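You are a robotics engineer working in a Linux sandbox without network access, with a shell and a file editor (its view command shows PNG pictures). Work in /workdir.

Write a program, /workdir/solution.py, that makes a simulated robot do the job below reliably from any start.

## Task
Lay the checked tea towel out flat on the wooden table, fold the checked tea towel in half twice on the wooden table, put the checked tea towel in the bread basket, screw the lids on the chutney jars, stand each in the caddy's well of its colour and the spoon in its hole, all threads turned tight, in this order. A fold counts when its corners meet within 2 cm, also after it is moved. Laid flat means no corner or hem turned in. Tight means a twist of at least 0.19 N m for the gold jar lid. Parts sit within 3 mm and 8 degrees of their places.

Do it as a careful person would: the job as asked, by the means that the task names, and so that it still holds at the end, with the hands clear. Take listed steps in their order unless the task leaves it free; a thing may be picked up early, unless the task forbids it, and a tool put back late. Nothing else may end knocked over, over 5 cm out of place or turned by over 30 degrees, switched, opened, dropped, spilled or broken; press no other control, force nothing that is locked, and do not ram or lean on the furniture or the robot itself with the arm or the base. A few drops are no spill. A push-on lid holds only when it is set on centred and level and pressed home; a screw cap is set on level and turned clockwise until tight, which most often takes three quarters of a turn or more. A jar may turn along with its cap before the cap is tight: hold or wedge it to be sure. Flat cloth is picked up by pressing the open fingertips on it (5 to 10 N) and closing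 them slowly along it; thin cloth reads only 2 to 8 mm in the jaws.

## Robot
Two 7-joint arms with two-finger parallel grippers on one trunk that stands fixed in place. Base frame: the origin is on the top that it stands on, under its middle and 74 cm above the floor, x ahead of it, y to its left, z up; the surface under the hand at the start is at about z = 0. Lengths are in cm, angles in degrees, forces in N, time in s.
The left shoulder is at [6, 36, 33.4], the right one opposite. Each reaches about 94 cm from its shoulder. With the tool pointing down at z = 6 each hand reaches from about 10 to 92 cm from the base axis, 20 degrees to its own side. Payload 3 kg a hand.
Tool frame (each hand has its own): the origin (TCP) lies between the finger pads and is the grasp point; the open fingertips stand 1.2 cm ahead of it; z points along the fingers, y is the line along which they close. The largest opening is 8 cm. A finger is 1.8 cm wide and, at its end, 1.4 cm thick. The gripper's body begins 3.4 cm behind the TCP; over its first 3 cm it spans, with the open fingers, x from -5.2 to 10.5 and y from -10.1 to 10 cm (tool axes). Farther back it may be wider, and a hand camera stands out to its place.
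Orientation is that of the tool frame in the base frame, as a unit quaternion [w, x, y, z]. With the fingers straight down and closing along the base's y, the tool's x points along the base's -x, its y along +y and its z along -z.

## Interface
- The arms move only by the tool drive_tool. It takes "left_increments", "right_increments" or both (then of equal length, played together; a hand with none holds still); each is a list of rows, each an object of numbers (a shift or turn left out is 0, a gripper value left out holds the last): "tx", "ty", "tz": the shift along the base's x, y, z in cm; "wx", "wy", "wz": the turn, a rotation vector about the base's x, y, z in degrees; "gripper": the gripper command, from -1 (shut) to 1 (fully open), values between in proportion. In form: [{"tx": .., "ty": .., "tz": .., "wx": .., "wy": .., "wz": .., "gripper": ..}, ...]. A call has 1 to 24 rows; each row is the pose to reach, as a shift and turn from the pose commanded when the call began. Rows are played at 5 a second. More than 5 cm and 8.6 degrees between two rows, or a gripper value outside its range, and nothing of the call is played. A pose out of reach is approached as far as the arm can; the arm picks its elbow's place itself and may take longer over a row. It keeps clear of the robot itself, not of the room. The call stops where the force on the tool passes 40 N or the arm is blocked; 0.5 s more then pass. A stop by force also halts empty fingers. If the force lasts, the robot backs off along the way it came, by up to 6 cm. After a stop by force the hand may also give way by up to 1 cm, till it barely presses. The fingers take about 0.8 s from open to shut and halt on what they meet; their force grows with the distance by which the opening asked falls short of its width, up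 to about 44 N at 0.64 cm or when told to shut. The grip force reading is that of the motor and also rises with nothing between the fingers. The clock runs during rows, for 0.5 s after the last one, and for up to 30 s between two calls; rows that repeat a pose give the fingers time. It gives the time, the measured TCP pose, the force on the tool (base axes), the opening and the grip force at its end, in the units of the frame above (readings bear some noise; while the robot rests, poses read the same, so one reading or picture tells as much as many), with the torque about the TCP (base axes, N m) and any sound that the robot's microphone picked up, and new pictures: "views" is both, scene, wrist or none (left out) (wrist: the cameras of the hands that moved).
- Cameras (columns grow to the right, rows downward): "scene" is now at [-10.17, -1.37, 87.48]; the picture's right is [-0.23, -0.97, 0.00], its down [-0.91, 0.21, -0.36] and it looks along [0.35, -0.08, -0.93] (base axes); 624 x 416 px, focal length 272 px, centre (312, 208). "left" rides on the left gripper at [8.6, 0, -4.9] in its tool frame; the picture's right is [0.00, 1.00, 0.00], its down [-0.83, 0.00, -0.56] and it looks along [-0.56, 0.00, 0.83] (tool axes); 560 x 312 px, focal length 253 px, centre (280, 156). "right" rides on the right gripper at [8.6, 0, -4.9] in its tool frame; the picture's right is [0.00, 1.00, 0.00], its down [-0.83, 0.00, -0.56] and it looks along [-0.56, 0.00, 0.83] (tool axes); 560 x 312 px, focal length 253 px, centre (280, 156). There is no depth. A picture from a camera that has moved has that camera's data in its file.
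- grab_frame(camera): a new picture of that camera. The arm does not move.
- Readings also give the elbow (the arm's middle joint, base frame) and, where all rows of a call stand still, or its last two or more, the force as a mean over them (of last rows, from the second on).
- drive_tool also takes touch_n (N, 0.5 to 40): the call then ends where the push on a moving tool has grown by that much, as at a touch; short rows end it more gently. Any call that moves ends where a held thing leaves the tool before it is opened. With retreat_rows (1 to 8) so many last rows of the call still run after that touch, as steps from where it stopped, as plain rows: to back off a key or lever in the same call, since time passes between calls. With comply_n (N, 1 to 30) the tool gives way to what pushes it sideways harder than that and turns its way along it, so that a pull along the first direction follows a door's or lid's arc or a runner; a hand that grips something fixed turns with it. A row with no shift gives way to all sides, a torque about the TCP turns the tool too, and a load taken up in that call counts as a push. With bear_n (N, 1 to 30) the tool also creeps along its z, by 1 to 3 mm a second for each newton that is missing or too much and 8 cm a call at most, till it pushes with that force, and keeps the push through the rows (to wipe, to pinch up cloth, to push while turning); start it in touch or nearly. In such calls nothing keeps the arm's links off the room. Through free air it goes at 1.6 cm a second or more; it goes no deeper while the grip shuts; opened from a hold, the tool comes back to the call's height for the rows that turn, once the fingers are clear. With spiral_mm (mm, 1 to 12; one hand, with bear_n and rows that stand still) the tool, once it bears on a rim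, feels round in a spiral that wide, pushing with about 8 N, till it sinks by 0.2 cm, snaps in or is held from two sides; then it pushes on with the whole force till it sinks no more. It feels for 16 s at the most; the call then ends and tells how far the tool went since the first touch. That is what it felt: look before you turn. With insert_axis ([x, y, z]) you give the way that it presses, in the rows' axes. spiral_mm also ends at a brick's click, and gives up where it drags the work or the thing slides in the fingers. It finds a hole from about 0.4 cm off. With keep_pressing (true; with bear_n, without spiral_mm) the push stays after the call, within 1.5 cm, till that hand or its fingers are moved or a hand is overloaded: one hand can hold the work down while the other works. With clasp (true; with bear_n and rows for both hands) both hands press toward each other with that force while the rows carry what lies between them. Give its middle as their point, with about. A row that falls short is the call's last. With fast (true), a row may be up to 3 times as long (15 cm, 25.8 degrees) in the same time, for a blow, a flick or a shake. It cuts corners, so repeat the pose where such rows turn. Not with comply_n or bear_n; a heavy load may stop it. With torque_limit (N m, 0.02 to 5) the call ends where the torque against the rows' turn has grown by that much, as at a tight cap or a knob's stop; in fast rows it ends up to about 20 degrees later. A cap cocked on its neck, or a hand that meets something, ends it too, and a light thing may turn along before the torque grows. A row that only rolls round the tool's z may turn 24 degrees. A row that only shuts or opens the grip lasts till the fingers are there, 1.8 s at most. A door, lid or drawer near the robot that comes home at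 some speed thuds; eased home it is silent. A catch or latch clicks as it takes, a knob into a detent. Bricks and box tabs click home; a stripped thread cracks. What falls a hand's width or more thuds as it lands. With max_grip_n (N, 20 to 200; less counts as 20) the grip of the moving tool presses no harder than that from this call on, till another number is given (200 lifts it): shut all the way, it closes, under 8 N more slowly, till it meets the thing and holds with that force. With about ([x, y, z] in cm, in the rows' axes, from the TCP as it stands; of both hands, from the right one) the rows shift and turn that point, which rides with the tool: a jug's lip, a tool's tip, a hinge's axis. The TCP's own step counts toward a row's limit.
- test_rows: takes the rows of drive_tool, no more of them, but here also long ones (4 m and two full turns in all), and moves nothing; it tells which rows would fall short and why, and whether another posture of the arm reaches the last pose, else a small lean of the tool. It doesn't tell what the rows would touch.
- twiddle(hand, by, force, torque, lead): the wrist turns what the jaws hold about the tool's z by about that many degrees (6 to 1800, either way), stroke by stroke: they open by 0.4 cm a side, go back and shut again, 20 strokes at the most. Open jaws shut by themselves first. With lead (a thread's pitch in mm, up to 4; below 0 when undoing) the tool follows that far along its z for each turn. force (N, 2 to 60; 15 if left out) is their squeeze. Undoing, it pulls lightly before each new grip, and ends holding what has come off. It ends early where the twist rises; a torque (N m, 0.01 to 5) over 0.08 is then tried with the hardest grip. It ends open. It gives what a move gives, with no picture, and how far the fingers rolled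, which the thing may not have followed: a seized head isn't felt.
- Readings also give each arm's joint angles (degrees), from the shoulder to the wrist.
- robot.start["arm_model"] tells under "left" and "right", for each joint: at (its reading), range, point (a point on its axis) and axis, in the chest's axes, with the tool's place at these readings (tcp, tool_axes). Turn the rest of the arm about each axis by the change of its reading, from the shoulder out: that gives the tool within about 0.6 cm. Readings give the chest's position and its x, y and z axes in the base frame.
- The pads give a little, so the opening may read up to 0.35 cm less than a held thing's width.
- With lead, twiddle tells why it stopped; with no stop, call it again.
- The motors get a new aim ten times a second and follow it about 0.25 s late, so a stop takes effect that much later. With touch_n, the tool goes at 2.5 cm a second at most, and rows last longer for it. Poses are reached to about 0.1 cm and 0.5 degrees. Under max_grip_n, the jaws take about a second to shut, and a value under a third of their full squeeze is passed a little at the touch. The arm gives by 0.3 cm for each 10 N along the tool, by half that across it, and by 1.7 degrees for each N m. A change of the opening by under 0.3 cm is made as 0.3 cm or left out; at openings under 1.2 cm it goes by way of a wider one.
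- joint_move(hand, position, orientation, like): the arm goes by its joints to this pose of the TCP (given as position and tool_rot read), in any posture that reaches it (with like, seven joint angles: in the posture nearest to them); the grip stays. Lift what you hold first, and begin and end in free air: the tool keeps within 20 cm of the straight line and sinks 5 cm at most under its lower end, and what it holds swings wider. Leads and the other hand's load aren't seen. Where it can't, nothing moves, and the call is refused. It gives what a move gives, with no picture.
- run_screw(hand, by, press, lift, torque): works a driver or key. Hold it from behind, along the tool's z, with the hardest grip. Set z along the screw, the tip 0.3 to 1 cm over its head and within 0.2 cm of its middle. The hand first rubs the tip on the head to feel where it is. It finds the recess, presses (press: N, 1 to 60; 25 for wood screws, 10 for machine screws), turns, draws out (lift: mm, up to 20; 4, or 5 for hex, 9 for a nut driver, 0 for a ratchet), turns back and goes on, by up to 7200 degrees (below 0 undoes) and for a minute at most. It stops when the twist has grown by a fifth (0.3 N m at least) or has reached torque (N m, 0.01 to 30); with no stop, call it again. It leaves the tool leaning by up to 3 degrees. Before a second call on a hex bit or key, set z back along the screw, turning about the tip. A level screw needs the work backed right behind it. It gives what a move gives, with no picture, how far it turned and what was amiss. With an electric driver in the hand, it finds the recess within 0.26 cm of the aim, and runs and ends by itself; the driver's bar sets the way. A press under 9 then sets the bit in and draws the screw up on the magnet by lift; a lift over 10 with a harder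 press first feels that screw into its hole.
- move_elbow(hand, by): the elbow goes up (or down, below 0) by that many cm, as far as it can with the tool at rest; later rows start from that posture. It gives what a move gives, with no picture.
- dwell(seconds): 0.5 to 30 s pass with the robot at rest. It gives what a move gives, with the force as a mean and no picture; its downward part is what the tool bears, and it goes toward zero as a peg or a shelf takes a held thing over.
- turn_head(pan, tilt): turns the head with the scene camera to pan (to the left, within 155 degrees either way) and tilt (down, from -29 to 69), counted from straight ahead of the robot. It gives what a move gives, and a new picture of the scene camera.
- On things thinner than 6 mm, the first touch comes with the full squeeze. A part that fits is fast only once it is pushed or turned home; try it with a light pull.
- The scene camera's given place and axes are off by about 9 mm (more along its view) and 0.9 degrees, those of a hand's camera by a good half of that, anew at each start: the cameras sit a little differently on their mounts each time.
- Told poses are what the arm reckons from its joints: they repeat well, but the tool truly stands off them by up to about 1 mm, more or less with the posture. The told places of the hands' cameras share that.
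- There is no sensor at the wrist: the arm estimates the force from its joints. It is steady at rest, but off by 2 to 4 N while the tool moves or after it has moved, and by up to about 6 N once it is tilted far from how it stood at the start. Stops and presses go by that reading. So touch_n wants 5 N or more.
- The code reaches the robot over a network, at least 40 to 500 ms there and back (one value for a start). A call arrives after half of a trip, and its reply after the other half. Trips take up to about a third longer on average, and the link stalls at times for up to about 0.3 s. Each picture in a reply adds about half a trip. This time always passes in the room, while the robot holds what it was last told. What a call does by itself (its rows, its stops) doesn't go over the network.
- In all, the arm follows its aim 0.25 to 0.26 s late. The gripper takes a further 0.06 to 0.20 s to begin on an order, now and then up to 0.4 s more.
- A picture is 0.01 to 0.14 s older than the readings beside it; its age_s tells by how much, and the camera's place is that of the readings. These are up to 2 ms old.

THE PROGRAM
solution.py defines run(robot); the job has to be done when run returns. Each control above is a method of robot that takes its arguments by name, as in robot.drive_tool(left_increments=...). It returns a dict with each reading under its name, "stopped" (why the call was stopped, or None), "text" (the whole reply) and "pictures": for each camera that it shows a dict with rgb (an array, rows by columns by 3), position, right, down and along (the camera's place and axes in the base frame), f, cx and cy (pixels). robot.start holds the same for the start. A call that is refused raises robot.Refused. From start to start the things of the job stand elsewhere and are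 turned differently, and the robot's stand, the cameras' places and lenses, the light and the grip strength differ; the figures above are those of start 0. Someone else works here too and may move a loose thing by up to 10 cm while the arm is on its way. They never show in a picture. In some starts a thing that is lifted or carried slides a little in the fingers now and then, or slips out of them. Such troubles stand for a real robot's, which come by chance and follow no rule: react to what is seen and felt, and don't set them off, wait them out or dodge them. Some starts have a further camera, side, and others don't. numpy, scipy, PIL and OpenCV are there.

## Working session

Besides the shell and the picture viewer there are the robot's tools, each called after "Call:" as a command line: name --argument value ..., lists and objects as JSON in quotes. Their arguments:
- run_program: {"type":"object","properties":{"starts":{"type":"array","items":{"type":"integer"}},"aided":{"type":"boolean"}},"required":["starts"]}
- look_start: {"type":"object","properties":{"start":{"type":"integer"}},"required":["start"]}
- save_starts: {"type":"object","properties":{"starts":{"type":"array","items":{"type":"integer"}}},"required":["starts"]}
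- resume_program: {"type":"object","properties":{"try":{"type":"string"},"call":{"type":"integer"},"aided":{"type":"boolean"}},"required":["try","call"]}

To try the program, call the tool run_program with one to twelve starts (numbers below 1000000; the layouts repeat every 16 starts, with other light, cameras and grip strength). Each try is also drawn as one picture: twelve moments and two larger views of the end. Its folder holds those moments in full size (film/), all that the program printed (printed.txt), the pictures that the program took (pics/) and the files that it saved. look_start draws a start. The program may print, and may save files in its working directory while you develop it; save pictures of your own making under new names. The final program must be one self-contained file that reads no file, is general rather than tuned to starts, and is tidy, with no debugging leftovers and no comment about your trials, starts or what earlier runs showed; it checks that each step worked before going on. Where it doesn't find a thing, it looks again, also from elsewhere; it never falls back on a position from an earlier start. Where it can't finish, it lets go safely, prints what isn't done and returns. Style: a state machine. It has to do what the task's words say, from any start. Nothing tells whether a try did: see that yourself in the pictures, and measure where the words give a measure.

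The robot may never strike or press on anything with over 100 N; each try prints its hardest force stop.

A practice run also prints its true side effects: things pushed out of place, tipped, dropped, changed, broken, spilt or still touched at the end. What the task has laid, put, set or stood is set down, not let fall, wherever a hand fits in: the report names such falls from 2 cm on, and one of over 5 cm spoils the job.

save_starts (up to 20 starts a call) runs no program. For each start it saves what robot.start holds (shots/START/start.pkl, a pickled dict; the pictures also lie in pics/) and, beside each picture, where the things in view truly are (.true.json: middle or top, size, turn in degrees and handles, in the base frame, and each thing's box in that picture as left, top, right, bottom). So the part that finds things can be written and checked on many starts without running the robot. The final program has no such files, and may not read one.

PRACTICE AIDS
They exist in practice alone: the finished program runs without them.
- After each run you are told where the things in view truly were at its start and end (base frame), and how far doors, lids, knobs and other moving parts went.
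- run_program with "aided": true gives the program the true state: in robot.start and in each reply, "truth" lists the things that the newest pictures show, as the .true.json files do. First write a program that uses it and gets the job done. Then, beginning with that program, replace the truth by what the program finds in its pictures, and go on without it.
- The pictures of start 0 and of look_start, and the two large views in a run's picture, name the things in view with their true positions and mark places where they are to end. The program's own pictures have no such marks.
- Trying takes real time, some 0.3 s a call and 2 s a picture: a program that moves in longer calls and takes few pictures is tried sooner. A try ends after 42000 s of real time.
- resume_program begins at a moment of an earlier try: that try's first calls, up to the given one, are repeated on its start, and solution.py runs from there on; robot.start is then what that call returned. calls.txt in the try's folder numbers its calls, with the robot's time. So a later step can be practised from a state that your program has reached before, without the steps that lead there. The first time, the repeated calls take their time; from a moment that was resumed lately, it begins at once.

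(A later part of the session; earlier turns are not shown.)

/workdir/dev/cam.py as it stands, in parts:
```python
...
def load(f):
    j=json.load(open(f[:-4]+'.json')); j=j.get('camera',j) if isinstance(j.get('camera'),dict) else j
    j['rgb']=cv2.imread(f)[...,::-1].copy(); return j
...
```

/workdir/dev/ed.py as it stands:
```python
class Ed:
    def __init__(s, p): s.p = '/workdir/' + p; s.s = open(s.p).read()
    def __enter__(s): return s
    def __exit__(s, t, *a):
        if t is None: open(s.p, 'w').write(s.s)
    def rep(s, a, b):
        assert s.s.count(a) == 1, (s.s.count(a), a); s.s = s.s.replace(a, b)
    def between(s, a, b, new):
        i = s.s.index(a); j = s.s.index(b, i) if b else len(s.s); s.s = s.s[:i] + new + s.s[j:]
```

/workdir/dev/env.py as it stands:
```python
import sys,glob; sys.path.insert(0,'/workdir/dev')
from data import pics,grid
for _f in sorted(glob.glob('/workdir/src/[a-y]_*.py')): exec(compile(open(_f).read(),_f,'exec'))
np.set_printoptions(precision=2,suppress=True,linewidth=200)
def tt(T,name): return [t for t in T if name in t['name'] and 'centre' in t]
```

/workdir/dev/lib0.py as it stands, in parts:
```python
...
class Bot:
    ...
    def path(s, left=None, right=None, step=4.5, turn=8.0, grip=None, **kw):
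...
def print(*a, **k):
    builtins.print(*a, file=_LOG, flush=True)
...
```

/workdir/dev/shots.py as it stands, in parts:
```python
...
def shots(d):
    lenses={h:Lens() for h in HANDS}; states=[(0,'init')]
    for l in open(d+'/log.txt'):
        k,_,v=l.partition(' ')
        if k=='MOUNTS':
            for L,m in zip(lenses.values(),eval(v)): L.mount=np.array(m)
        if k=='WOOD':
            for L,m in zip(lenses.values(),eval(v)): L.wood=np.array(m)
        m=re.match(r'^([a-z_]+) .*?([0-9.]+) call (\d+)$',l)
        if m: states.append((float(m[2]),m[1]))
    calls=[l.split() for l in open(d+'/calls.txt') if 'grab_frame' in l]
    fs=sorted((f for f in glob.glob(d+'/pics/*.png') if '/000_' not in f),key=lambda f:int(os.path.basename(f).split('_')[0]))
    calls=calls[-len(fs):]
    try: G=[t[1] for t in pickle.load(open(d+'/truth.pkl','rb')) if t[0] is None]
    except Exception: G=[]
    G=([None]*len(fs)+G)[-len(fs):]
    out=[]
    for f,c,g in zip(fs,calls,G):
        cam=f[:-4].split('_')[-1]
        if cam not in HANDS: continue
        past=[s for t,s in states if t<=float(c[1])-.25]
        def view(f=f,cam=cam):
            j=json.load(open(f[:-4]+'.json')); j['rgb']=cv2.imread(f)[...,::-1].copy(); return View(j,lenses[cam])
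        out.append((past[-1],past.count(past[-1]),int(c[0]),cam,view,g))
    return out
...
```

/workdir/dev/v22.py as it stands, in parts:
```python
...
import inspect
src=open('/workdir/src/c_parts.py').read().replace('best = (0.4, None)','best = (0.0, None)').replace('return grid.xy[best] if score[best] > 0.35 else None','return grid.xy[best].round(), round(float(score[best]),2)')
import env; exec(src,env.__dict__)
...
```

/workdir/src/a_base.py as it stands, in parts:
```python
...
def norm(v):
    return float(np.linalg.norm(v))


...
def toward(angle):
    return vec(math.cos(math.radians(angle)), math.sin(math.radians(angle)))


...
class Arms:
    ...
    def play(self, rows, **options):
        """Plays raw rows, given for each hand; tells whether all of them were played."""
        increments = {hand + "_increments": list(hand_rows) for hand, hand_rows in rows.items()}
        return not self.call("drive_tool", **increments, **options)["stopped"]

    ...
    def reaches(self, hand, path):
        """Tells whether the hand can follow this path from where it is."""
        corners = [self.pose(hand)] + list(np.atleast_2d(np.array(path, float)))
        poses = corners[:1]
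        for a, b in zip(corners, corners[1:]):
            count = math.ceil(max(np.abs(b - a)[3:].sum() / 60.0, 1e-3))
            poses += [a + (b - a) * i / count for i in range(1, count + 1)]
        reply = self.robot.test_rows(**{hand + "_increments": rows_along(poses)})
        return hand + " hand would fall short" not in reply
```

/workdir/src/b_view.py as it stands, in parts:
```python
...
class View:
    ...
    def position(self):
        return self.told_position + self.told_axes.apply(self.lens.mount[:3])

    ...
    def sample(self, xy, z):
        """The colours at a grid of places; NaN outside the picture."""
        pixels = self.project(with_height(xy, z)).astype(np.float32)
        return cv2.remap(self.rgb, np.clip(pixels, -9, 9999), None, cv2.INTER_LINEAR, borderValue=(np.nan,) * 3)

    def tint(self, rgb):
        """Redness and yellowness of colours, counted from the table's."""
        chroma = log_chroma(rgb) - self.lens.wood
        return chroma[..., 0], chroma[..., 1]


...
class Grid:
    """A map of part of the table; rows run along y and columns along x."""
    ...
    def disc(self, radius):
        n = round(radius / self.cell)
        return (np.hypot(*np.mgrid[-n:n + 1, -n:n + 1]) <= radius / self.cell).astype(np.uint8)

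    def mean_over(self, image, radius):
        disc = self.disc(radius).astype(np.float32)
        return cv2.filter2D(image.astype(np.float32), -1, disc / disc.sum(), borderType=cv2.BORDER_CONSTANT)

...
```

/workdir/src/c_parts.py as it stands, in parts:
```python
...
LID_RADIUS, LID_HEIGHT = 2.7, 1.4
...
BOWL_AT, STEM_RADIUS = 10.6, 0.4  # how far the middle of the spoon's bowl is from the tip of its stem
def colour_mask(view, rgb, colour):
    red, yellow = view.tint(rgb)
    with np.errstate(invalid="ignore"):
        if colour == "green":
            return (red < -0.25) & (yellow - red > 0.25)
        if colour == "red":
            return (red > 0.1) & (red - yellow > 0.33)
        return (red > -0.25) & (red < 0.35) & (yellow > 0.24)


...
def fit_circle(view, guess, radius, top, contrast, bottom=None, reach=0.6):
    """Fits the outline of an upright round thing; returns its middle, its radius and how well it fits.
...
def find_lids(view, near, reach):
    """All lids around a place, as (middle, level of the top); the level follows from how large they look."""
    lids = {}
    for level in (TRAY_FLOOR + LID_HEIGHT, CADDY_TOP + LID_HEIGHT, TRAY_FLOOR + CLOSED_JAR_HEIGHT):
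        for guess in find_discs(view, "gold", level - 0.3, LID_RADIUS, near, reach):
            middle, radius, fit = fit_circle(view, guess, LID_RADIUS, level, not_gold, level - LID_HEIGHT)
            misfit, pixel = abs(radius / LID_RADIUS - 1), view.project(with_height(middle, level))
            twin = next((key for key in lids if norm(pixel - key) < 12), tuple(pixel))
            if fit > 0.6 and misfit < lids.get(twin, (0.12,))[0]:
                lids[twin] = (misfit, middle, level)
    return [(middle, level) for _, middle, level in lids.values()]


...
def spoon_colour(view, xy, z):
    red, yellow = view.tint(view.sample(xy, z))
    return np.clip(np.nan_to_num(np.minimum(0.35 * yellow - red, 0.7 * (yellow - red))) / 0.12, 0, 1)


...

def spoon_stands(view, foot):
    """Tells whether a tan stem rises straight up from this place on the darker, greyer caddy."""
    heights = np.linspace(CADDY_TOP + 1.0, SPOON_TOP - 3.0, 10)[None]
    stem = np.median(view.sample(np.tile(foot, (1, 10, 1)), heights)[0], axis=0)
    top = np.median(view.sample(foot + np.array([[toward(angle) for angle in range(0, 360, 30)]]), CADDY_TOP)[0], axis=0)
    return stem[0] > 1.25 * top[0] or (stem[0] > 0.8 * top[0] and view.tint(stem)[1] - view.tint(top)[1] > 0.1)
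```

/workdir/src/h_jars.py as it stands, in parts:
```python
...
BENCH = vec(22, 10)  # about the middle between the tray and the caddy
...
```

```bash
cd /workdir/dev; cat > v23.py <<'EOF'
from shots import *
import pickle
ims=[];lab=[]
for st,a,b in ((53,310,324),(63,311,325),(57,305,320),(54,378,399),(59,373,395)):
    d='/workdir/runs/189_start%d'%st
    print('==',st,[l.strip().replace('drive_tool','D').replace('test_rows','T').replace('grab_frame','G').replace(' s ',' ') for l in open(d+'/calls.txt')][b-9:b])
    for s in shots(d):
        if a<=s[2]<=b and s[3]=='right':
            v=s[4](); L=find_lids(v,BENCH,30); t=[x['centre'] for x in tt(s[5],'gold')]
            print(s[2],v.position.round(1),[(xy,round(z,1)) for xy,z in L],t,[np.round(fit_circle(v,np.array(c[:2]),LID_RADIUS,c[2]+.7,not_gold,c[2]-.7)[1:],2) for c in t])
    ims.append(v.rgb);lab.append(str(st))
    T=pickle.load(open(d+'/truth.pkl','rb'))
EOF
python3 v23.py
```

```text
== 53 ['316 583.8 D', '317 584.1 G', '318 584.8 T', '319 588.7 D', '320 589.0 T', '321 591.7 D', '322 591.9 G', '323 593.1 move_elbow', '324 594.8 move_elbow']
317 [21.5 10.2 36.3] [(array([15.54, 17.6 ]), 1.8), (array([ 7.68, 17.6 ]), 1.8), (array([43.37, 16.13]), 6.0)] [[15.5, 17.5, 1.1], [7.7, 17.5, 1.1]] [array([2.63, 1.  ]), array([2.6 , 0.83])]
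322 [46.2  7.3 20.2] [] [[15.5, 17.5, 1.1], [7.7, 17.5, 1.1]] [array([2.57, 0.54]), array([3.14, 0.4 ])]
== 63 ['317 586.2 D', '318 586.4 G', '319 587.1 T', '320 591.1 D', '321 591.3 T', '322 594.2 D', '323 594.5 G', '324 596.5 D', '325 597.5 D']
318 [22.  10.1 36.2] [(array([15.51, 17.62]), 1.8), (array([ 7.66, 17.7 ]), 1.8), (array([46.48, 17.92]), 1.8)] [[15.5, 17.5, 1.1], [7.7, 17.5, 1.1]] [array([2.65, 1.  ]), array([2.64, 0.75])]
323 [49.1  9.6 15.9] [] [[15.5, 17.5, 1.1], [7.7, 17.5, 1.1]] [array([2.7, 0. ]), array([2.7, 0. ])]
== 57 ['312 547.6 T', '313 551.5 D', '314 551.6 T', '315 553.8 D', '316 554.0 G', '317 554.9 D', '318 557.9 D', '319 558.9 D', '320 560.2 D']
311 [22.1  9.7 37.1] [(array([15.35, 17.57]), 1.8), (array([ 7.52, 17.56]), 1.8)] [[15.5, 17.5, 1.1], [7.7, 17.5, 1.1]] [array([2.63, 1.  ]), array([2.61, 1.  ])]
316 [22.8 12.7 16.8] [(array([15.52, 17.54]), 1.8), (array([ 7.59, 17.52]), 1.8)] [[15.5, 17.5, 1.1], [7.7, 17.5, 1.1]] [array([2.69, 1.  ]), array([2.64, 1.  ])]
== 54 ['391 609.5 T', '392 609.6 T', '393 609.7 T', '394 609.7 T', '395 611.6 D', '396 611.7 G', '397 612.5 D', '398 615.0 D', '399 615.9 D']
385 [21.9  9.5 36.9] [(array([31.47, 18.62]), 6.0), (array([ 7.75, 19.33]), 1.8)] [[31.4, 18.5, 5.3], [7.9, 19.4, 1.1]] [array([2.61, 1.  ]), array([2.59, 1.  ])]
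396 [12.2  9.9 14.2] [(array([ 7.94, 19.44]), 1.8)] [[31.4, 18.5, 5.3], [7.9, 19.4, 1.1]] [array([2.7, 0. ]), array([2.7, 1. ])]
== 59 ['387 715.4 T', '388 715.6 T', '389 715.9 T', '390 716.2 T', '391 718.1 D', '392 718.4 G', '393 719.5 D', '394 722.1 D', '395 723.3 D']
380 [22.1 10.8 36.4] [(array([31.03, 18.08]), 6.0), (array([ 7.55, 18.08]), 1.8)] [[30.9, 18.1, 5.3], [7.8, 17.9, 1.1]] [array([2.63, 1.  ]), array([2.61, 0.75])]
392 [10.6  9.1 14.4] [(array([ 7.74, 17.93]), 1.8), (array([-6.47, 14.54]), 3.8)] [[30.9, 18.1, 5.3], [7.8, 17.9, 1.1]] [array([2.7, 0. ]), array([2.74, 1.  ])]
```

```bash
cd /workdir/dev; cat > v24.py <<'EOF'
from shots import *
ring=np.array([[toward(a) for a in range(0,360,20)]])
tr=[];fa=[]
for d in sorted(glob.glob('/workdir/runs/189_start*'))[::2]+['/workdir/runs/176_start44','/workdir/runs/176_start52']:
    S=[s for s in shots(d) if s[3]=='right' and s[0] in('take_spoon','cap_jar','screw_lid','stand_jar')]
    for s in S[::2]:
        v=s[4](); t=[x['centre'] for x in tt(s[5],'gold')]
        for xy,z in find_lids(v,BENCH,30):
            r,y=v.tint(np.nanmedian(v.sample(xy+2.1*ring,z)[0],axis=0)); r2,y2=v.tint(np.nanmedian(v.sample(xy+3.5*ring,z)[0],axis=0))
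            (tr if any(norm(xy-c[:2])<2.5 for c in t) else fa).append((r,y,y-r,y-y2))
tr=np.array(tr); print(len(tr),np.nanpercentile(tr,[0,5,50,100],axis=0)); print(np.array(fa))
EOF
python3 v24.py 2>&1 | tail -30; python3 shots.py 6 0.035 13,-6,28,7 189_start:check_result:1
```

```text
109 [[-0.1   0.32  0.43  0.39]
 [-0.07  0.44  0.48  0.52]
 [ 0.01  0.57  0.56  0.82]
 [ 0.1   0.86  0.77  1.02]]
[[ 0.14  0.26  0.12  0.04]
 [ 0.14  0.75  0.6   0.49]
 [ 0.12  0.66  0.54  0.05]
 [ 0.12  0.26  0.15  0.04]
 [ 0.16  0.77  0.61  0.25]
 [ 0.2   0.31  0.11 -0.02]
 [ 0.24  0.36  0.12 -0.01]
 [ 0.07  0.62  0.55  0.49]
 [ 0.14  0.27  0.13  0.03]
 [ 0.17  0.94  0.77  0.26]
 [ 0.12  0.22  0.1  -0.01]
 [ 0.2   0.37  0.16 -0.11]
 [ 0.14  0.26  0.13  0.03]
 [ 0.18  0.8   0.62  0.09]
 [ 0.07  0.65  0.58  0.2 ]
 [ 0.15  0.71  0.57  0.29]
 [ 0.05  0.68  0.62  0.32]
 [ 0.11  0.79  0.69  0.47]]
```

View /tmp/m.png

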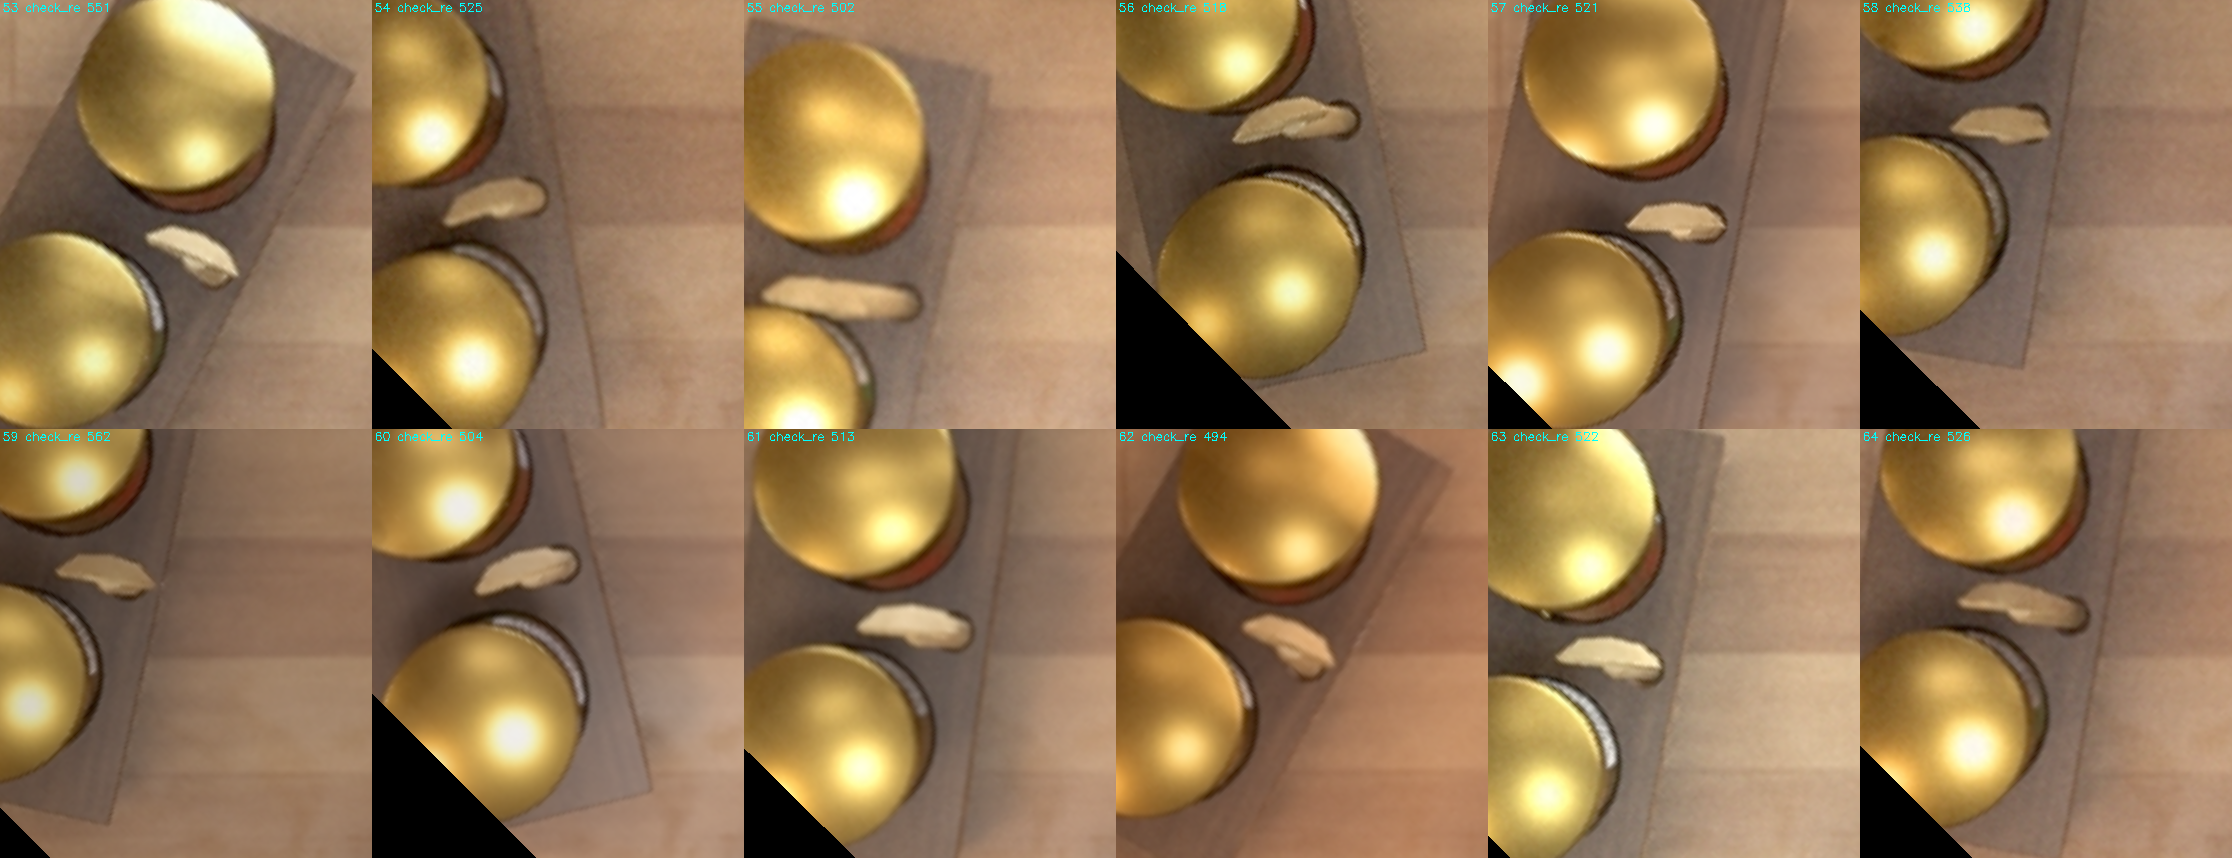

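```bash
cd /workdir; cat > /tmp/e.py <<'EOF'
import sys; sys.path.insert(0,'/workdir/dev')
from ed import Ed
with Ed('src/c_parts.py') as e:
    e.rep('(red < 0.35) & (yellow > 0.24)','(yellow - red > 0.27) & (yellow > 0.24)')
    e.rep('return [(middle, level) for _, middle, level in lids.values()]','return [(middle, level) for _, middle, level in lids.values() if middle[0] > 0]')
    s=open('src/c_parts.py').read(); a=s.index('def spoon_stands')
    e.rep(s[a:],'''def find_bowl(view, foot):
    """Where the bowl of the spoon that stands at this place is, as seen from straight above; or None."""
    grid = Grid(foot - 3, foot + 3, 0.05)
    lids = cv2.dilate(colour_mask(view, view.sample(grid.xy, BOWL_AT), "gold").astype(np.uint8), grid.disc(0.15))
    mask = cv2.morphologyEx(np.uint8((grid.mean_over(spoon_colour(view, grid.xy, BOWL_AT), 0.1) > 0.3) & (lids == 0)),
                            cv2.MORPH_OPEN, grid.disc(0.15))
    labels, count = ndimage.label(mask)
    middles = [grid.xy[labels == label].mean(axis=0) for label in range(1, count + 1)
               if 0.5 < (labels == label).sum() * grid.cell ** 2 < 3.0]
    return min((xy for xy in middles if norm(xy - foot) < 1.8), key=lambda xy: norm(xy - foot), default=None)
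''')
EOF
python3 /tmp/e.py; cd dev; python3 v24.py 2>&1 | tail -12;  cat > v25.py <<'EOF'
from shots import *
ims=[]
for d in sorted(glob.glob('/workdir/runs/189_start*')+glob.glob('/workdir/runs/176_start*')):
    S=[s for s in shots(d) if s[0]=='check_result']
    if not S: continue
    s=S[-1]; v=s[4](); c=tt(s[5],'caddy')[0]; hole=np.array(c['centre'][:2])+2.92*toward(c['yaw']); sp=tt(s[5],'chutney spoon')[0]
    b=find_bowl(v,hole); print(d[-2:],sp['tilt'],(sp['centre'][:2]-hole)*1.8,b is not None and b-hole, np.ravel(v.tint(v.sample((hole+(sp['centre'][:2]-hole)*1.8)[None,None],10.6))))
    g=Grid(hole-3,hole+3,.03); ims.append(np.dstack([255*spoon_colour(v,g.xy,10.6)]*3))
grid(ims,7,'/tmp/m.png',['']*len(ims))
EOF
python3 v25.py
```

```text
109 [[-0.1   0.32  0.43  0.39]
 [-0.07  0.44  0.48  0.52]
 [ 0.01  0.57  0.56  0.82]
 [ 0.1   0.88  0.78  1.02]]
[[0.1  0.69 0.6  0.14]
 [0.1  0.63 0.53 0.55]
 [0.07 0.65 0.57 0.63]
 [0.2  0.97 0.77 0.15]
 [0.13 0.84 0.71 0.4 ]
 [0.06 0.76 0.71 0.29]]
43 0 [ 0.19 -0.08] [ 0.12 -0.04] [-0.09  0.08]
44 0 [-0.01  0.06] [-0.02  0.08] [-0.13  0.05]
46 3 [0.11 0.59] [0.12 0.46] [-0.11  0.07]
47 1 [ 0.1  -0.06] [ 0.12 -0.06] [-0.17  0.01]
49 7 [0.17 1.09] [0.13 0.8 ] [-0.11  0.09]
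51 6 [0.8  0.39] [0.81 0.4 ] [-0.11  0.1 ]
52 7 [-0.09  1.12] [-0.1   0.91] [-0.1  0.1]
53 0 [-0.05 -0.22] [ 0.06 -0.11] [-0.15 -0.02]
54 0 [-0.01 -0.22] [-0.01 -0.15] [-0.09  0.11]
55 7 [-0.17  1.32] [-0.22  0.77] [-0.09  0.09]
56 3 [-0.01  0.64] [-0.15  0.48] [-0.09  0.12]
57 0 [-0.08  0.12] [-0.02  0.15] [-0.15  0.02]
58 0 [-0.17 -0.04] [-0.02  0.15] [-0.1   0.13]
59 0 [ 0.1 -0.1] [-0.01 -0.01] [-0.09  0.07]
60 1 [-0.01  0.06] [-0.06 -0.04] [-0.16 -0.02]
61 0 [-0.17 -0.02] [-0.04  0.16] [-0.16 -0.  ]
62 0 [-0.07  0.05] [0.02 0.03] [-0.11  0.14]
63 1 [ 0.28 -0.06] [ 0.2  -0.02] [-0.13  0.05]
64 4 [0.28 0.66] [0.11 0.54] [-0.1   0.04]
```

View /tmp/m.png

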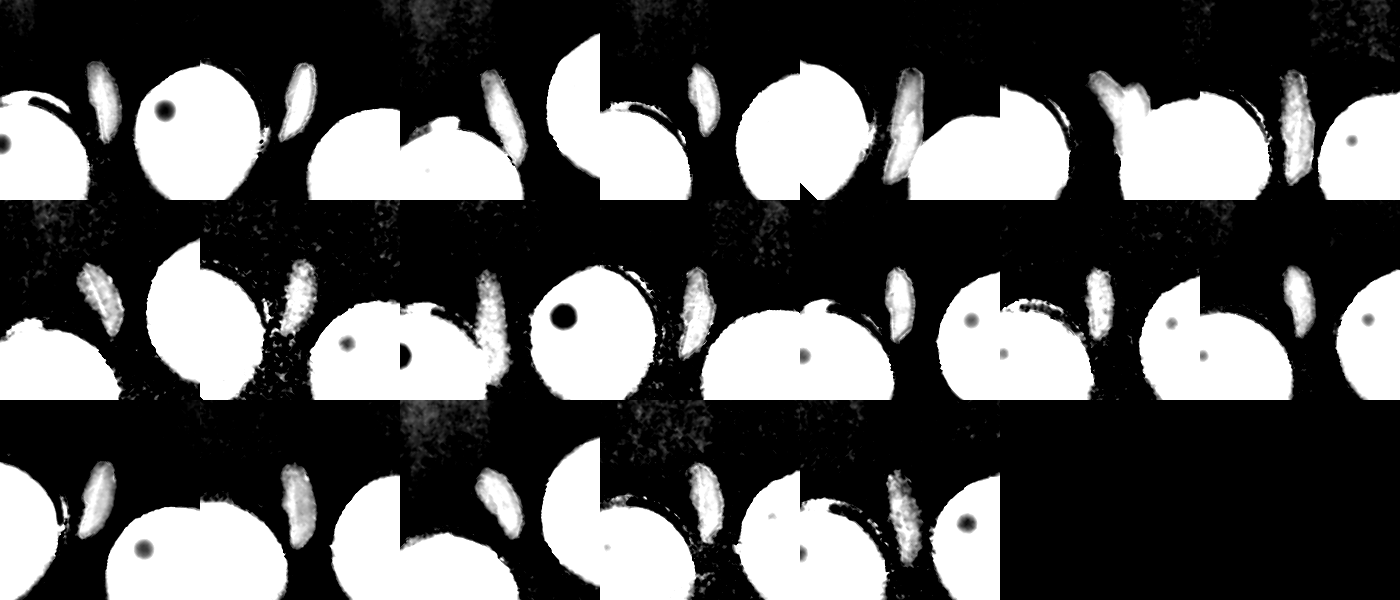

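```bash
cd /workdir && wc -l src/*.py && cat src/a_base.py src/f_robot.py
```

```text
   191 src/a_base.py
    97 src/b_view.py
   260 src/c_parts.py
   194 src/d_towel.py
    36 src/e_basket.py
   197 src/f_robot.py
   595 src/g_towel.py
   469 src/h_jars.py
    39 src/z_main.py
  2078 total
"""Folds the tea towel into the bread basket, closes the chutney jars and fills the caddy.

Lengths are in cm, angles in degrees and forces in N, all in the base frame. A pose is
[x, y, z, yaw, lean, roll]: with the last three at zero the fingers point down and close along y;
lean tips them toward the heading `yaw` (away from the hand camera), roll toward `yaw` + 90.
"""
import contextlib
import itertools
import math

import cv2
import numpy as np
from scipy import ndimage
from scipy.optimize import least_squares, minimize
from scipy.spatial.transform import Rotation

HANDS = ("left", "right")
SHOULDER = {"left": np.array([6.0, 36.0]), "right": np.array([6.0, -36.0])}
MID_YAW = {"left": -45.0, "right": 45.0}  # middle of the wrist's range, counted from the arm's heading
YAW_RANGE = 135.0
MAX_ROWS = 24
ROW_KEYS = ("tx", "ty", "tz", "wx", "wy", "wz")


class Setback(Exception):
    """A step did not work as planned; the state machine looks again and repeats it."""


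class OutOfReach(Setback):
    """A hand did not get to a pose."""


# ---------------------------------------------------------------- geometry

def vec(*values):
    return np.array(values, float)


def norm(v):
    return float(np.linalg.norm(v))


def unit(v):
    return np.asarray(v, float) / max(norm(v), 1e-9)


def heading(v):
    return math.degrees(math.atan2(v[1], v[0]))


def toward(angle):
    return vec(math.cos(math.radians(angle)), math.sin(math.radians(angle)))


def left_of(v):
    return vec(-v[1], v[0])


def nearest_turn(angle, wanted, period=360.0):
    """The angle, changed by whole periods, that lies nearest to `wanted`."""
    return (angle - wanted + period / 2) % period - period / 2 + wanted


def pose(xy, z, yaw=0.0, lean=0.0, roll=0.0):
    return vec(xy[0], xy[1], z, yaw, lean, roll)


def shifted(p, xy=(0.0, 0.0), z=0.0, yaw=0.0):
    return p + pose(xy, z, yaw)


def at_height(p, z):
    return pose(p, z, *p[3:])


def rotation(p):
    return Rotation.from_euler("ZXY", [p[3], p[5], 180.0 - p[4]], degrees=True)


def mid_yaw(hand, xy):
    """The yaw at which the wrist stands in the middle of its range over this place."""
    return heading(np.asarray(xy[:2]) - SHOULDER[hand]) + MID_YAW[hand]


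def gripper_value(opening):
    return float(np.clip(opening / 4.0 - 1.0, -1.0, 1.0))


def rows_along(poses, opening=None):
    """The rows that lead from the first of these poses through the others."""
    rows, turn = [], np.zeros(3)
    for p in poses[1:]:
        short = (rotation(p) * rotation(poses[0]).inv()).as_rotvec(degrees=True)
        turn = min((short + 360 * k * unit(short) for k in (-1, 0, 1)), key=lambda t, last=turn: norm(t - last))
        rows.append(dict(zip(ROW_KEYS, map(float, np.r_[p[:3] - poses[0][:3], turn]))))
        if opening is not None:
            rows[-1]["gripper"] = gripper_value(opening)
    return rows


# ---------------------------------------------------------------- motion

class Arms:
    """Moves the hands through poses and keeps the newest readings."""

    def __init__(self, robot):
        self.robot = robot
        self.reading = robot.start

    def call(self, name, **arguments):
        try:
            reply = getattr(self.robot, name)(**arguments)
        except self.robot.Refused as refusal:
            raise Setback(f"{name} was refused: {refusal}") from refusal
        if "left_position" in reply:
            self.reading = reply
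        return reply

    def rotation(self, hand):
        w, x, y, z = self.reading[hand + "_tool_rot"]
        return Rotation.from_quat([x, y, z, w])

    def pose(self, hand):
        position = self.reading[hand + "_position"]
        yaw, roll, pitch = self.rotation(hand).as_euler("ZXY", degrees=True)
        return vec(*position, nearest_turn(yaw, mid_yaw(hand, position)), nearest_turn(180.0 - pitch, 0.0), roll)

    def width(self, hand):
        return self.reading[hand + "_width"]

    def force(self, hand):
        return np.array(self.reading[hand + "_ft_force"], float)

    def stopped_by(self, words):
        return words in (self.reading["stopped"] or "")

    def play(self, rows, **options):
        """Plays raw rows, given for each hand; tells whether all of them were played."""
        increments = {hand + "_increments": list(hand_rows) for hand, hand_rows in rows.items()}
        return not self.call("drive_tool", **increments, **options)["stopped"]

    def _steps(self, paths, step):
        """Cuts the hands' paths into equally many poses that are short enough for a row each."""
        steps = {hand: [self.pose(hand)] for hand in paths}
        for index in range(max(len(path) for path in paths.values())):
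            goals = [path[min(index, len(path) - 1)] for path in paths.values()]
            changes = [goal - steps[hand][-1] for hand, goal in zip(paths, goals)]
            count = math.ceil(max(max(norm(c[:3]) / step, np.abs(c[3:]).sum() / 8.3, 1e-3) for c in changes))
            for hand, change in zip(paths, changes):
                start = steps[hand][-1]
                steps[hand] += [start + change * i / count for i in range(1, count + 1)]
        return steps

    def move(self, step=4.5, opening=None, touch_n=None, max_grip_n=None, **paths):
        """Moves each named hand to a pose or through a list of poses.

        Returns True on arrival and False where `touch_n` ended the move; any other stop is a setback.
        """
        paths = {hand: np.atleast_2d(np.array(path, float)) for hand, path in paths.items()}
        options = {key: value for key, value in (("touch_n", touch_n), ("max_grip_n", max_grip_n)) if value}
        steps = self._steps(paths, step)
        for first in range(0, len(next(iter(steps.values()))) - 1, MAX_ROWS):
            chunk = {hand: poses[first:first + MAX_ROWS + 1] for hand, poses in steps.items()}
            if not self.play({hand: rows_along(poses, opening) for hand, poses in chunk.items()}, **options):
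                if touch_n and self.stopped_by("as was asked"):
                    return False
                raise Setback(self.reading["stopped"].split(";")[0])
            for hand, poses in chunk.items():
                now = self.pose(hand)
                if norm(now[:3] - poses[-1][:3]) > 1.5 or (rotation(now) * rotation(poses[-1]).inv()).magnitude() > 0.15:
                    raise OutOfReach(f"the {hand} hand fell short of {np.round(poses[-1], 1).tolist()}")
        return True

    def lift(self, hand, z, **options):
        """Raises the hand straight up to this height, if it is lower."""
        if self.pose(hand)[2] < z - 0.2:
            self.move(**{hand: at_height(self.pose(hand), z)}, **options)

    def grip(self, hands, opening, **options):
        hands = [hands] if isinstance(hands, str) else hands
        self.play({hand: [{"gripper": gripper_value(opening)}] * 2 for hand in hands}, **options)

    def reaches(self, hand, path):
        """Tells whether the hand can follow this path from where it is."""
        corners = [self.pose(hand)] + list(np.atleast_2d(np.array(path, float)))
        poses = corners[:1]
        for a, b in zip(corners, corners[1:]):
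            count = math.ceil(max(np.abs(b - a)[3:].sum() / 60.0, 1e-3))
            poses += [a + (b - a) * i / count for i in range(1, count + 1)]
        reply = self.robot.test_rows(**{hand + "_increments": rows_along(poses)})
        return hand + " hand would fall short" not in reply


# ---------------------------------------------------------------- planning moves

FINGERTIP = 1.24  # how far the TCP stands over what the fingertips touch
PLY = 0.1  # how thick one layer of cloth is
PARKED = {"left": pose((48, 40), 30, -20), "right": pose((38, -52), 30, 30)}
PLAIN_POSTURE = {"left": [5, -20, 0, 145, 0, 55, -25], "right": [-27, -30, 0, 155, 0, 55, -57]}  # joint angles when parked
HUB = {"left": pose((32, 10), 22, -60), "right": pose((25, 6), 18, 80)}
ROBOT_POSTS = [(6, 36, 9.5, 60), (6, -36, 9.5, 60), (0, 0, 7.5, 90)]  # x, y, radius and height
WRIST_POINTS = [(*(radius * toward(angle)), z) for angle in range(0, 360, 30)
                for radius, z in ((4.5, -11), (5, -16), (6, -21), (6, -27))]
WALL = 78.3
STAND_FRONT, STAND_END, STAND_TOP, STAND_SLOPE = 50.0, 3.0, 26.6, 2.1  # the wedge that is left to the leaflet


def hand_points(opening):
    """Points on the outside of the fingers, the gripper's body and its camera, in tool axes."""
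    fingers = [(x, side * (opening / 2 + y), z) for side in (-1, 1) for x in (-0.9, 0.9)
               for z, thickness in ((1.2, 1.4), (-1.0, 2.0), (-3.4, 2.8)) for y in (0, thickness)]
    body = [(x, y, z) for x in (-3.2, 0, 3.2) for y in np.linspace(-10.2, 10.2, 11) for z in (-3.4, -10)]
    camera = [(x, y, -4.7) for x in (-5.4, 5.5, 8, 10.9) for y in (-2, 0, 2)]
    return np.array(fingers + body + camera)


def clearance(p, opening, posts):
    """The least gap between the hand at this pose and a number of upright posts."""
    points, posts = rotation(p).apply(hand_points(opening)) + p[:3], np.array(posts + ROBOT_POSTS)
    beside = np.linalg.norm(points[:, None, :2] - posts[:, :2], axis=2) - posts[:, 2]
    return float(np.maximum(beside, points[:, None, 2] - posts[:, 3]).min())


def room_at_back(p):
    """The least gap between the hand and wrist at this pose and the wall or the leaflet before it."""
    x, y, z = (rotation(p).apply(np.r_[hand_points(5.0), WRIST_POINTS]) + p[:3]).T
    before = (z - STAND_SLOPE * (x - STAND_FRONT)) / math.hypot(1, STAND_SLOPE)
    return float(min(np.max([y - STAND_END, z - STAND_TOP, before], axis=0).min(), WALL - x.max()))


def contact_height(p, layers):
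    """How high the TCP stands when the fingertips meet so many layers of cloth."""
    lean = math.radians(abs(p[4]))
    return FINGERTIP * math.cos(lean) + 0.9 * math.sin(lean) + 0.04 + PLY * layers


def tipped(p, direction, angle):
    """The pose rolled so that the fingers tip toward this direction, which lowers the finger on the other side."""
    return pose(p, p[2], p[3], p[4], math.copysign(angle, direction @ toward(p[3] + 90)))


class Worker(Arms):
    """The arms together with their cameras."""

    def __init__(self, robot):
        super().__init__(robot)
        self.lenses = {hand: Lens() for hand in HANDS}
        self.posts = []  # what stands on the table and is to be kept clear of

    def view(self, hand):
        return View(self.call("grab_frame", camera=hand)["pictures"][hand], self.lenses[hand])

    def is_free(self, p, opening=5.5):
        return min(room_at_back(p), clearance(p, opening, self.posts)) > 0.3

    def route(self, hand, goal, over):
        """A clear way to the goal that stays at the height `over` or above and is in reach, or None."""
        now = self.pose(hand)
        rise, arrive = (at_height(p, max(p[2], over)) for p in (now, goal))
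        hub = at_height(HUB[hand], max(HUB[hand][2], over))
        margin = min(3.0, room_at_back(now), max(0.5, room_at_back(goal))) - 0.3
        retreats = [shifted(now, shift, 4) for shift in (16 * unit(SHOULDER[hand] + (25, 0) - now[:2]), (-18, 0))]
        before = pose((min(goal[0], STAND_FRONT - 8), goal[1]), *arrive[2:])
        for path in ([rise, arrive, goal], [rise, pose(hub, hub[2], *now[3:]), hub, before, arrive, goal],
                     *([shifted(now, z=2), p, at_height(p, max(p[2], over)), arrive, goal] for p in retreats)):
            passed = np.concatenate([np.linspace(a, b, 15) for a, b in zip(path, path[1:])])
            if min(map(room_at_back, passed)) > margin and self.reaches(hand, path):
                return path
        return None

    def travel(self, hand, goals, over=16.0, **options):
        """Goes to the first of these poses that can be reached, and returns it."""
        for _ in range(2):
            for goal in np.atleast_2d(goals):
                path = self.route(hand, goal, over)
                if path is not None:
                    with contextlib.suppress(OutOfReach):
                        self.move(**{hand: path}, **options)
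                        return goal
            self.raise_elbows(*HANDS)
            self.unwind(hand)
        raise OutOfReach(f"the {hand} hand cannot reach {np.round(np.atleast_2d(goals)[0], 1).tolist()}")

    def raise_elbows(self, *hands):
        """Brings back elbows that have swung sideways, where they hinder both arms."""
        for hand in hands:
            with contextlib.suppress(Setback):
                self.call("move_elbow", hand=hand, by=20.0)

    def unwind(self, hand):
        """Parks an empty hand by its joints if the arm has wound itself up toward their ends."""
        if np.abs(self.reading[hand + "_joint angles"][:3]).max() > 110 and not self.holds(hand, 0.1, 6.0):
            x, y, z, w = map(float, rotation(PARKED[hand]).as_quat())
            with contextlib.suppress(Setback):
                self.call("joint_move", hand=hand, position=PARKED[hand][:3].tolist(), orientation=[w, x, y, z],
                          like=PLAIN_POSTURE[hand])

    def look_down(self, hand, xy, height, lean=-22.0, over=16.0, yaws=(45, 10, 80, -25, 120)):
        """A picture from straight above a place."""
        side = 1 if hand == "right" else -1
        self.travel(hand, [view_pose(xy, height, side * yaw, lean) for yaw in yaws], over)
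        return self.view(hand)

    def feel_down(self, hand, z, step=0.5, force=6):
        """Lowers the hand toward this height till it touches something; returns the height where it stands."""
        self.move(**{hand: at_height(self.pose(hand), z)}, step=step, touch_n=force)
        return self.pose(hand)[2]

    def holds(self, hand, least, most):
        return least < self.width(hand) < most and self.reading[hand + "_gripper_force"] > 2

    def park(self, hand):
        if norm(self.pose(hand)[:3] - PARKED[hand][:3]) > 1:
            self.travel(hand, PARKED[hand], over=22.0)
            self.unwind(hand)
            self.raise_elbows(hand)

    def pinch(self, grasps, opening, layers=1):
        """Presses the open fingertips on flat cloth and closes them slowly along it; tells whether they hold it."""
        touch = {hand: contact_height(p, layers) for hand, p in grasps.items()}
        self.press_down({hand: at_height(p, touch[hand]) for hand, p in grasps.items()}, opening)
        rise = {hand: float(np.clip(self.pose(hand)[2] - touch[hand], -0.15, 0.6)) for hand in grasps}
        for _ in range(3):
            widths = np.r_[np.linspace(opening, 0, math.ceil(opening / 0.72) + 1)[1:], 0, 0]
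            if self.play({hand: [{"gripper": gripper_value(width), "tx": 0.001 * i, "tz": rise[hand]}
                                 for i, width in enumerate(widths)] for hand in grasps}):
                break
            opening, rise = max(0.1, *(self.width(hand) for hand in grasps)), dict.fromkeys(grasps, -0.1)
        self.move(**{hand: at_height(self.pose(hand), touch[hand] + 2.0) for hand in grasps}, opening=0, step=1.5)
        return all(self.has_cloth(hand) for hand in grasps)

    def press_down(self, touching, opening):
        """Eases the open fingertips down to a little below these poses, where they bear with about 7 N."""
        self.move(**{hand: shifted(p, z=2.5) for hand, p in touching.items()}, opening=opening, step=3.0)
        descent = [{"tz": z - 2.5} for z in (1.5, 0.8, 0.45, 0.3, 0.2, 0.1, 0.0, -0.1, -0.2, -0.27, -0.27)]
        self.play(dict.fromkeys(touching, descent))

    def scoop(self, pins, outward, opening):
        """Takes up an edge of the towel.

        One finger pins it at the place given for the hand, while the other one, on the `outward`
        side, scrapes along the table toward it.
        """
        step, press = 0.13, 0.2  # how much higher the pinning finger stands, and the extra press while closing

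        def at(pin, width):
            roll = math.atan2(step, max(width, 1.5) + 1.4)
            z = contact_height(pin, 0) - 0.04 + step - width / 2 * math.sin(roll)
            return tipped(pose(pin[:2] + max(width, 0.8) / 2 * outward, z, *pin[3:]), -outward, math.degrees(roll))

        widths = np.r_[opening, np.linspace(opening, 0, 11), 0, 0]
        for share in (1.0, 0.5, 0.0):
            self.press_down({hand: at(pin, opening) for hand, pin in pins.items()}, opening)
            if self.play_grips({hand: [at(pin, opening)] + [shifted(at(pin, width), z=-share * press) for width in widths]
                                for hand, pin in pins.items()}, widths):
                break
        self.move(**{hand: pose(self.pose(hand), 3.5, *pin[3:]) for hand, pin in pins.items()}, opening=0, step=1.5)

    def play_grips(self, paths, widths):
        """Goes from the first pose of each path through the others, a row each, with these openings of the jaws."""
        return self.play({hand: [dict(row, gripper=gripper_value(width), tx=row["tx"] + 0.001 * i)
                                 for i, (row, width) in enumerate(zip(rows_along(path), widths))]
                          for hand, path in paths.items()})

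    def shut_gently(self, hand, shift=vec(0, 0, 0)):
        """Closes the jaws slowly on the cloth between them, while the hand moves by so much."""
        shares = vec(1, 0.84, 0.68, 0.53, 0.39, 0.27, 0.16, 0.06, 0, 0)
        self.play_grips({hand: [self.pose(hand) + (1 - share) * np.r_[shift, 0, 0, 0] for share in shares]},
                        self.width(hand) * shares[1:])
        self.grip(hand, 0)
        self.check_cloth(hand)

    def has_cloth(self, hand):
        return self.holds(hand, 0.1, 2.5)

    def check_cloth(self, *hands):
        for hand in hands:
            if not self.has_cloth(hand):
                raise Setback(f"the {hand} hand has no hold on the towel")

    def carry(self, step=3.0, **paths):
        self.move(step=step, opening=0, **paths)
        self.check_cloth(*paths)

    def release(self, hands, opening=3.5, z=12.0):
        """Opens the fingers and raises the hands straight up."""
        self.play({hand: [{"gripper": gripper_value(opening)}] for hand in hands})
        self.move(**{hand: at_height(self.pose(hand), max(z, self.pose(hand)[2])) for hand in hands})
```

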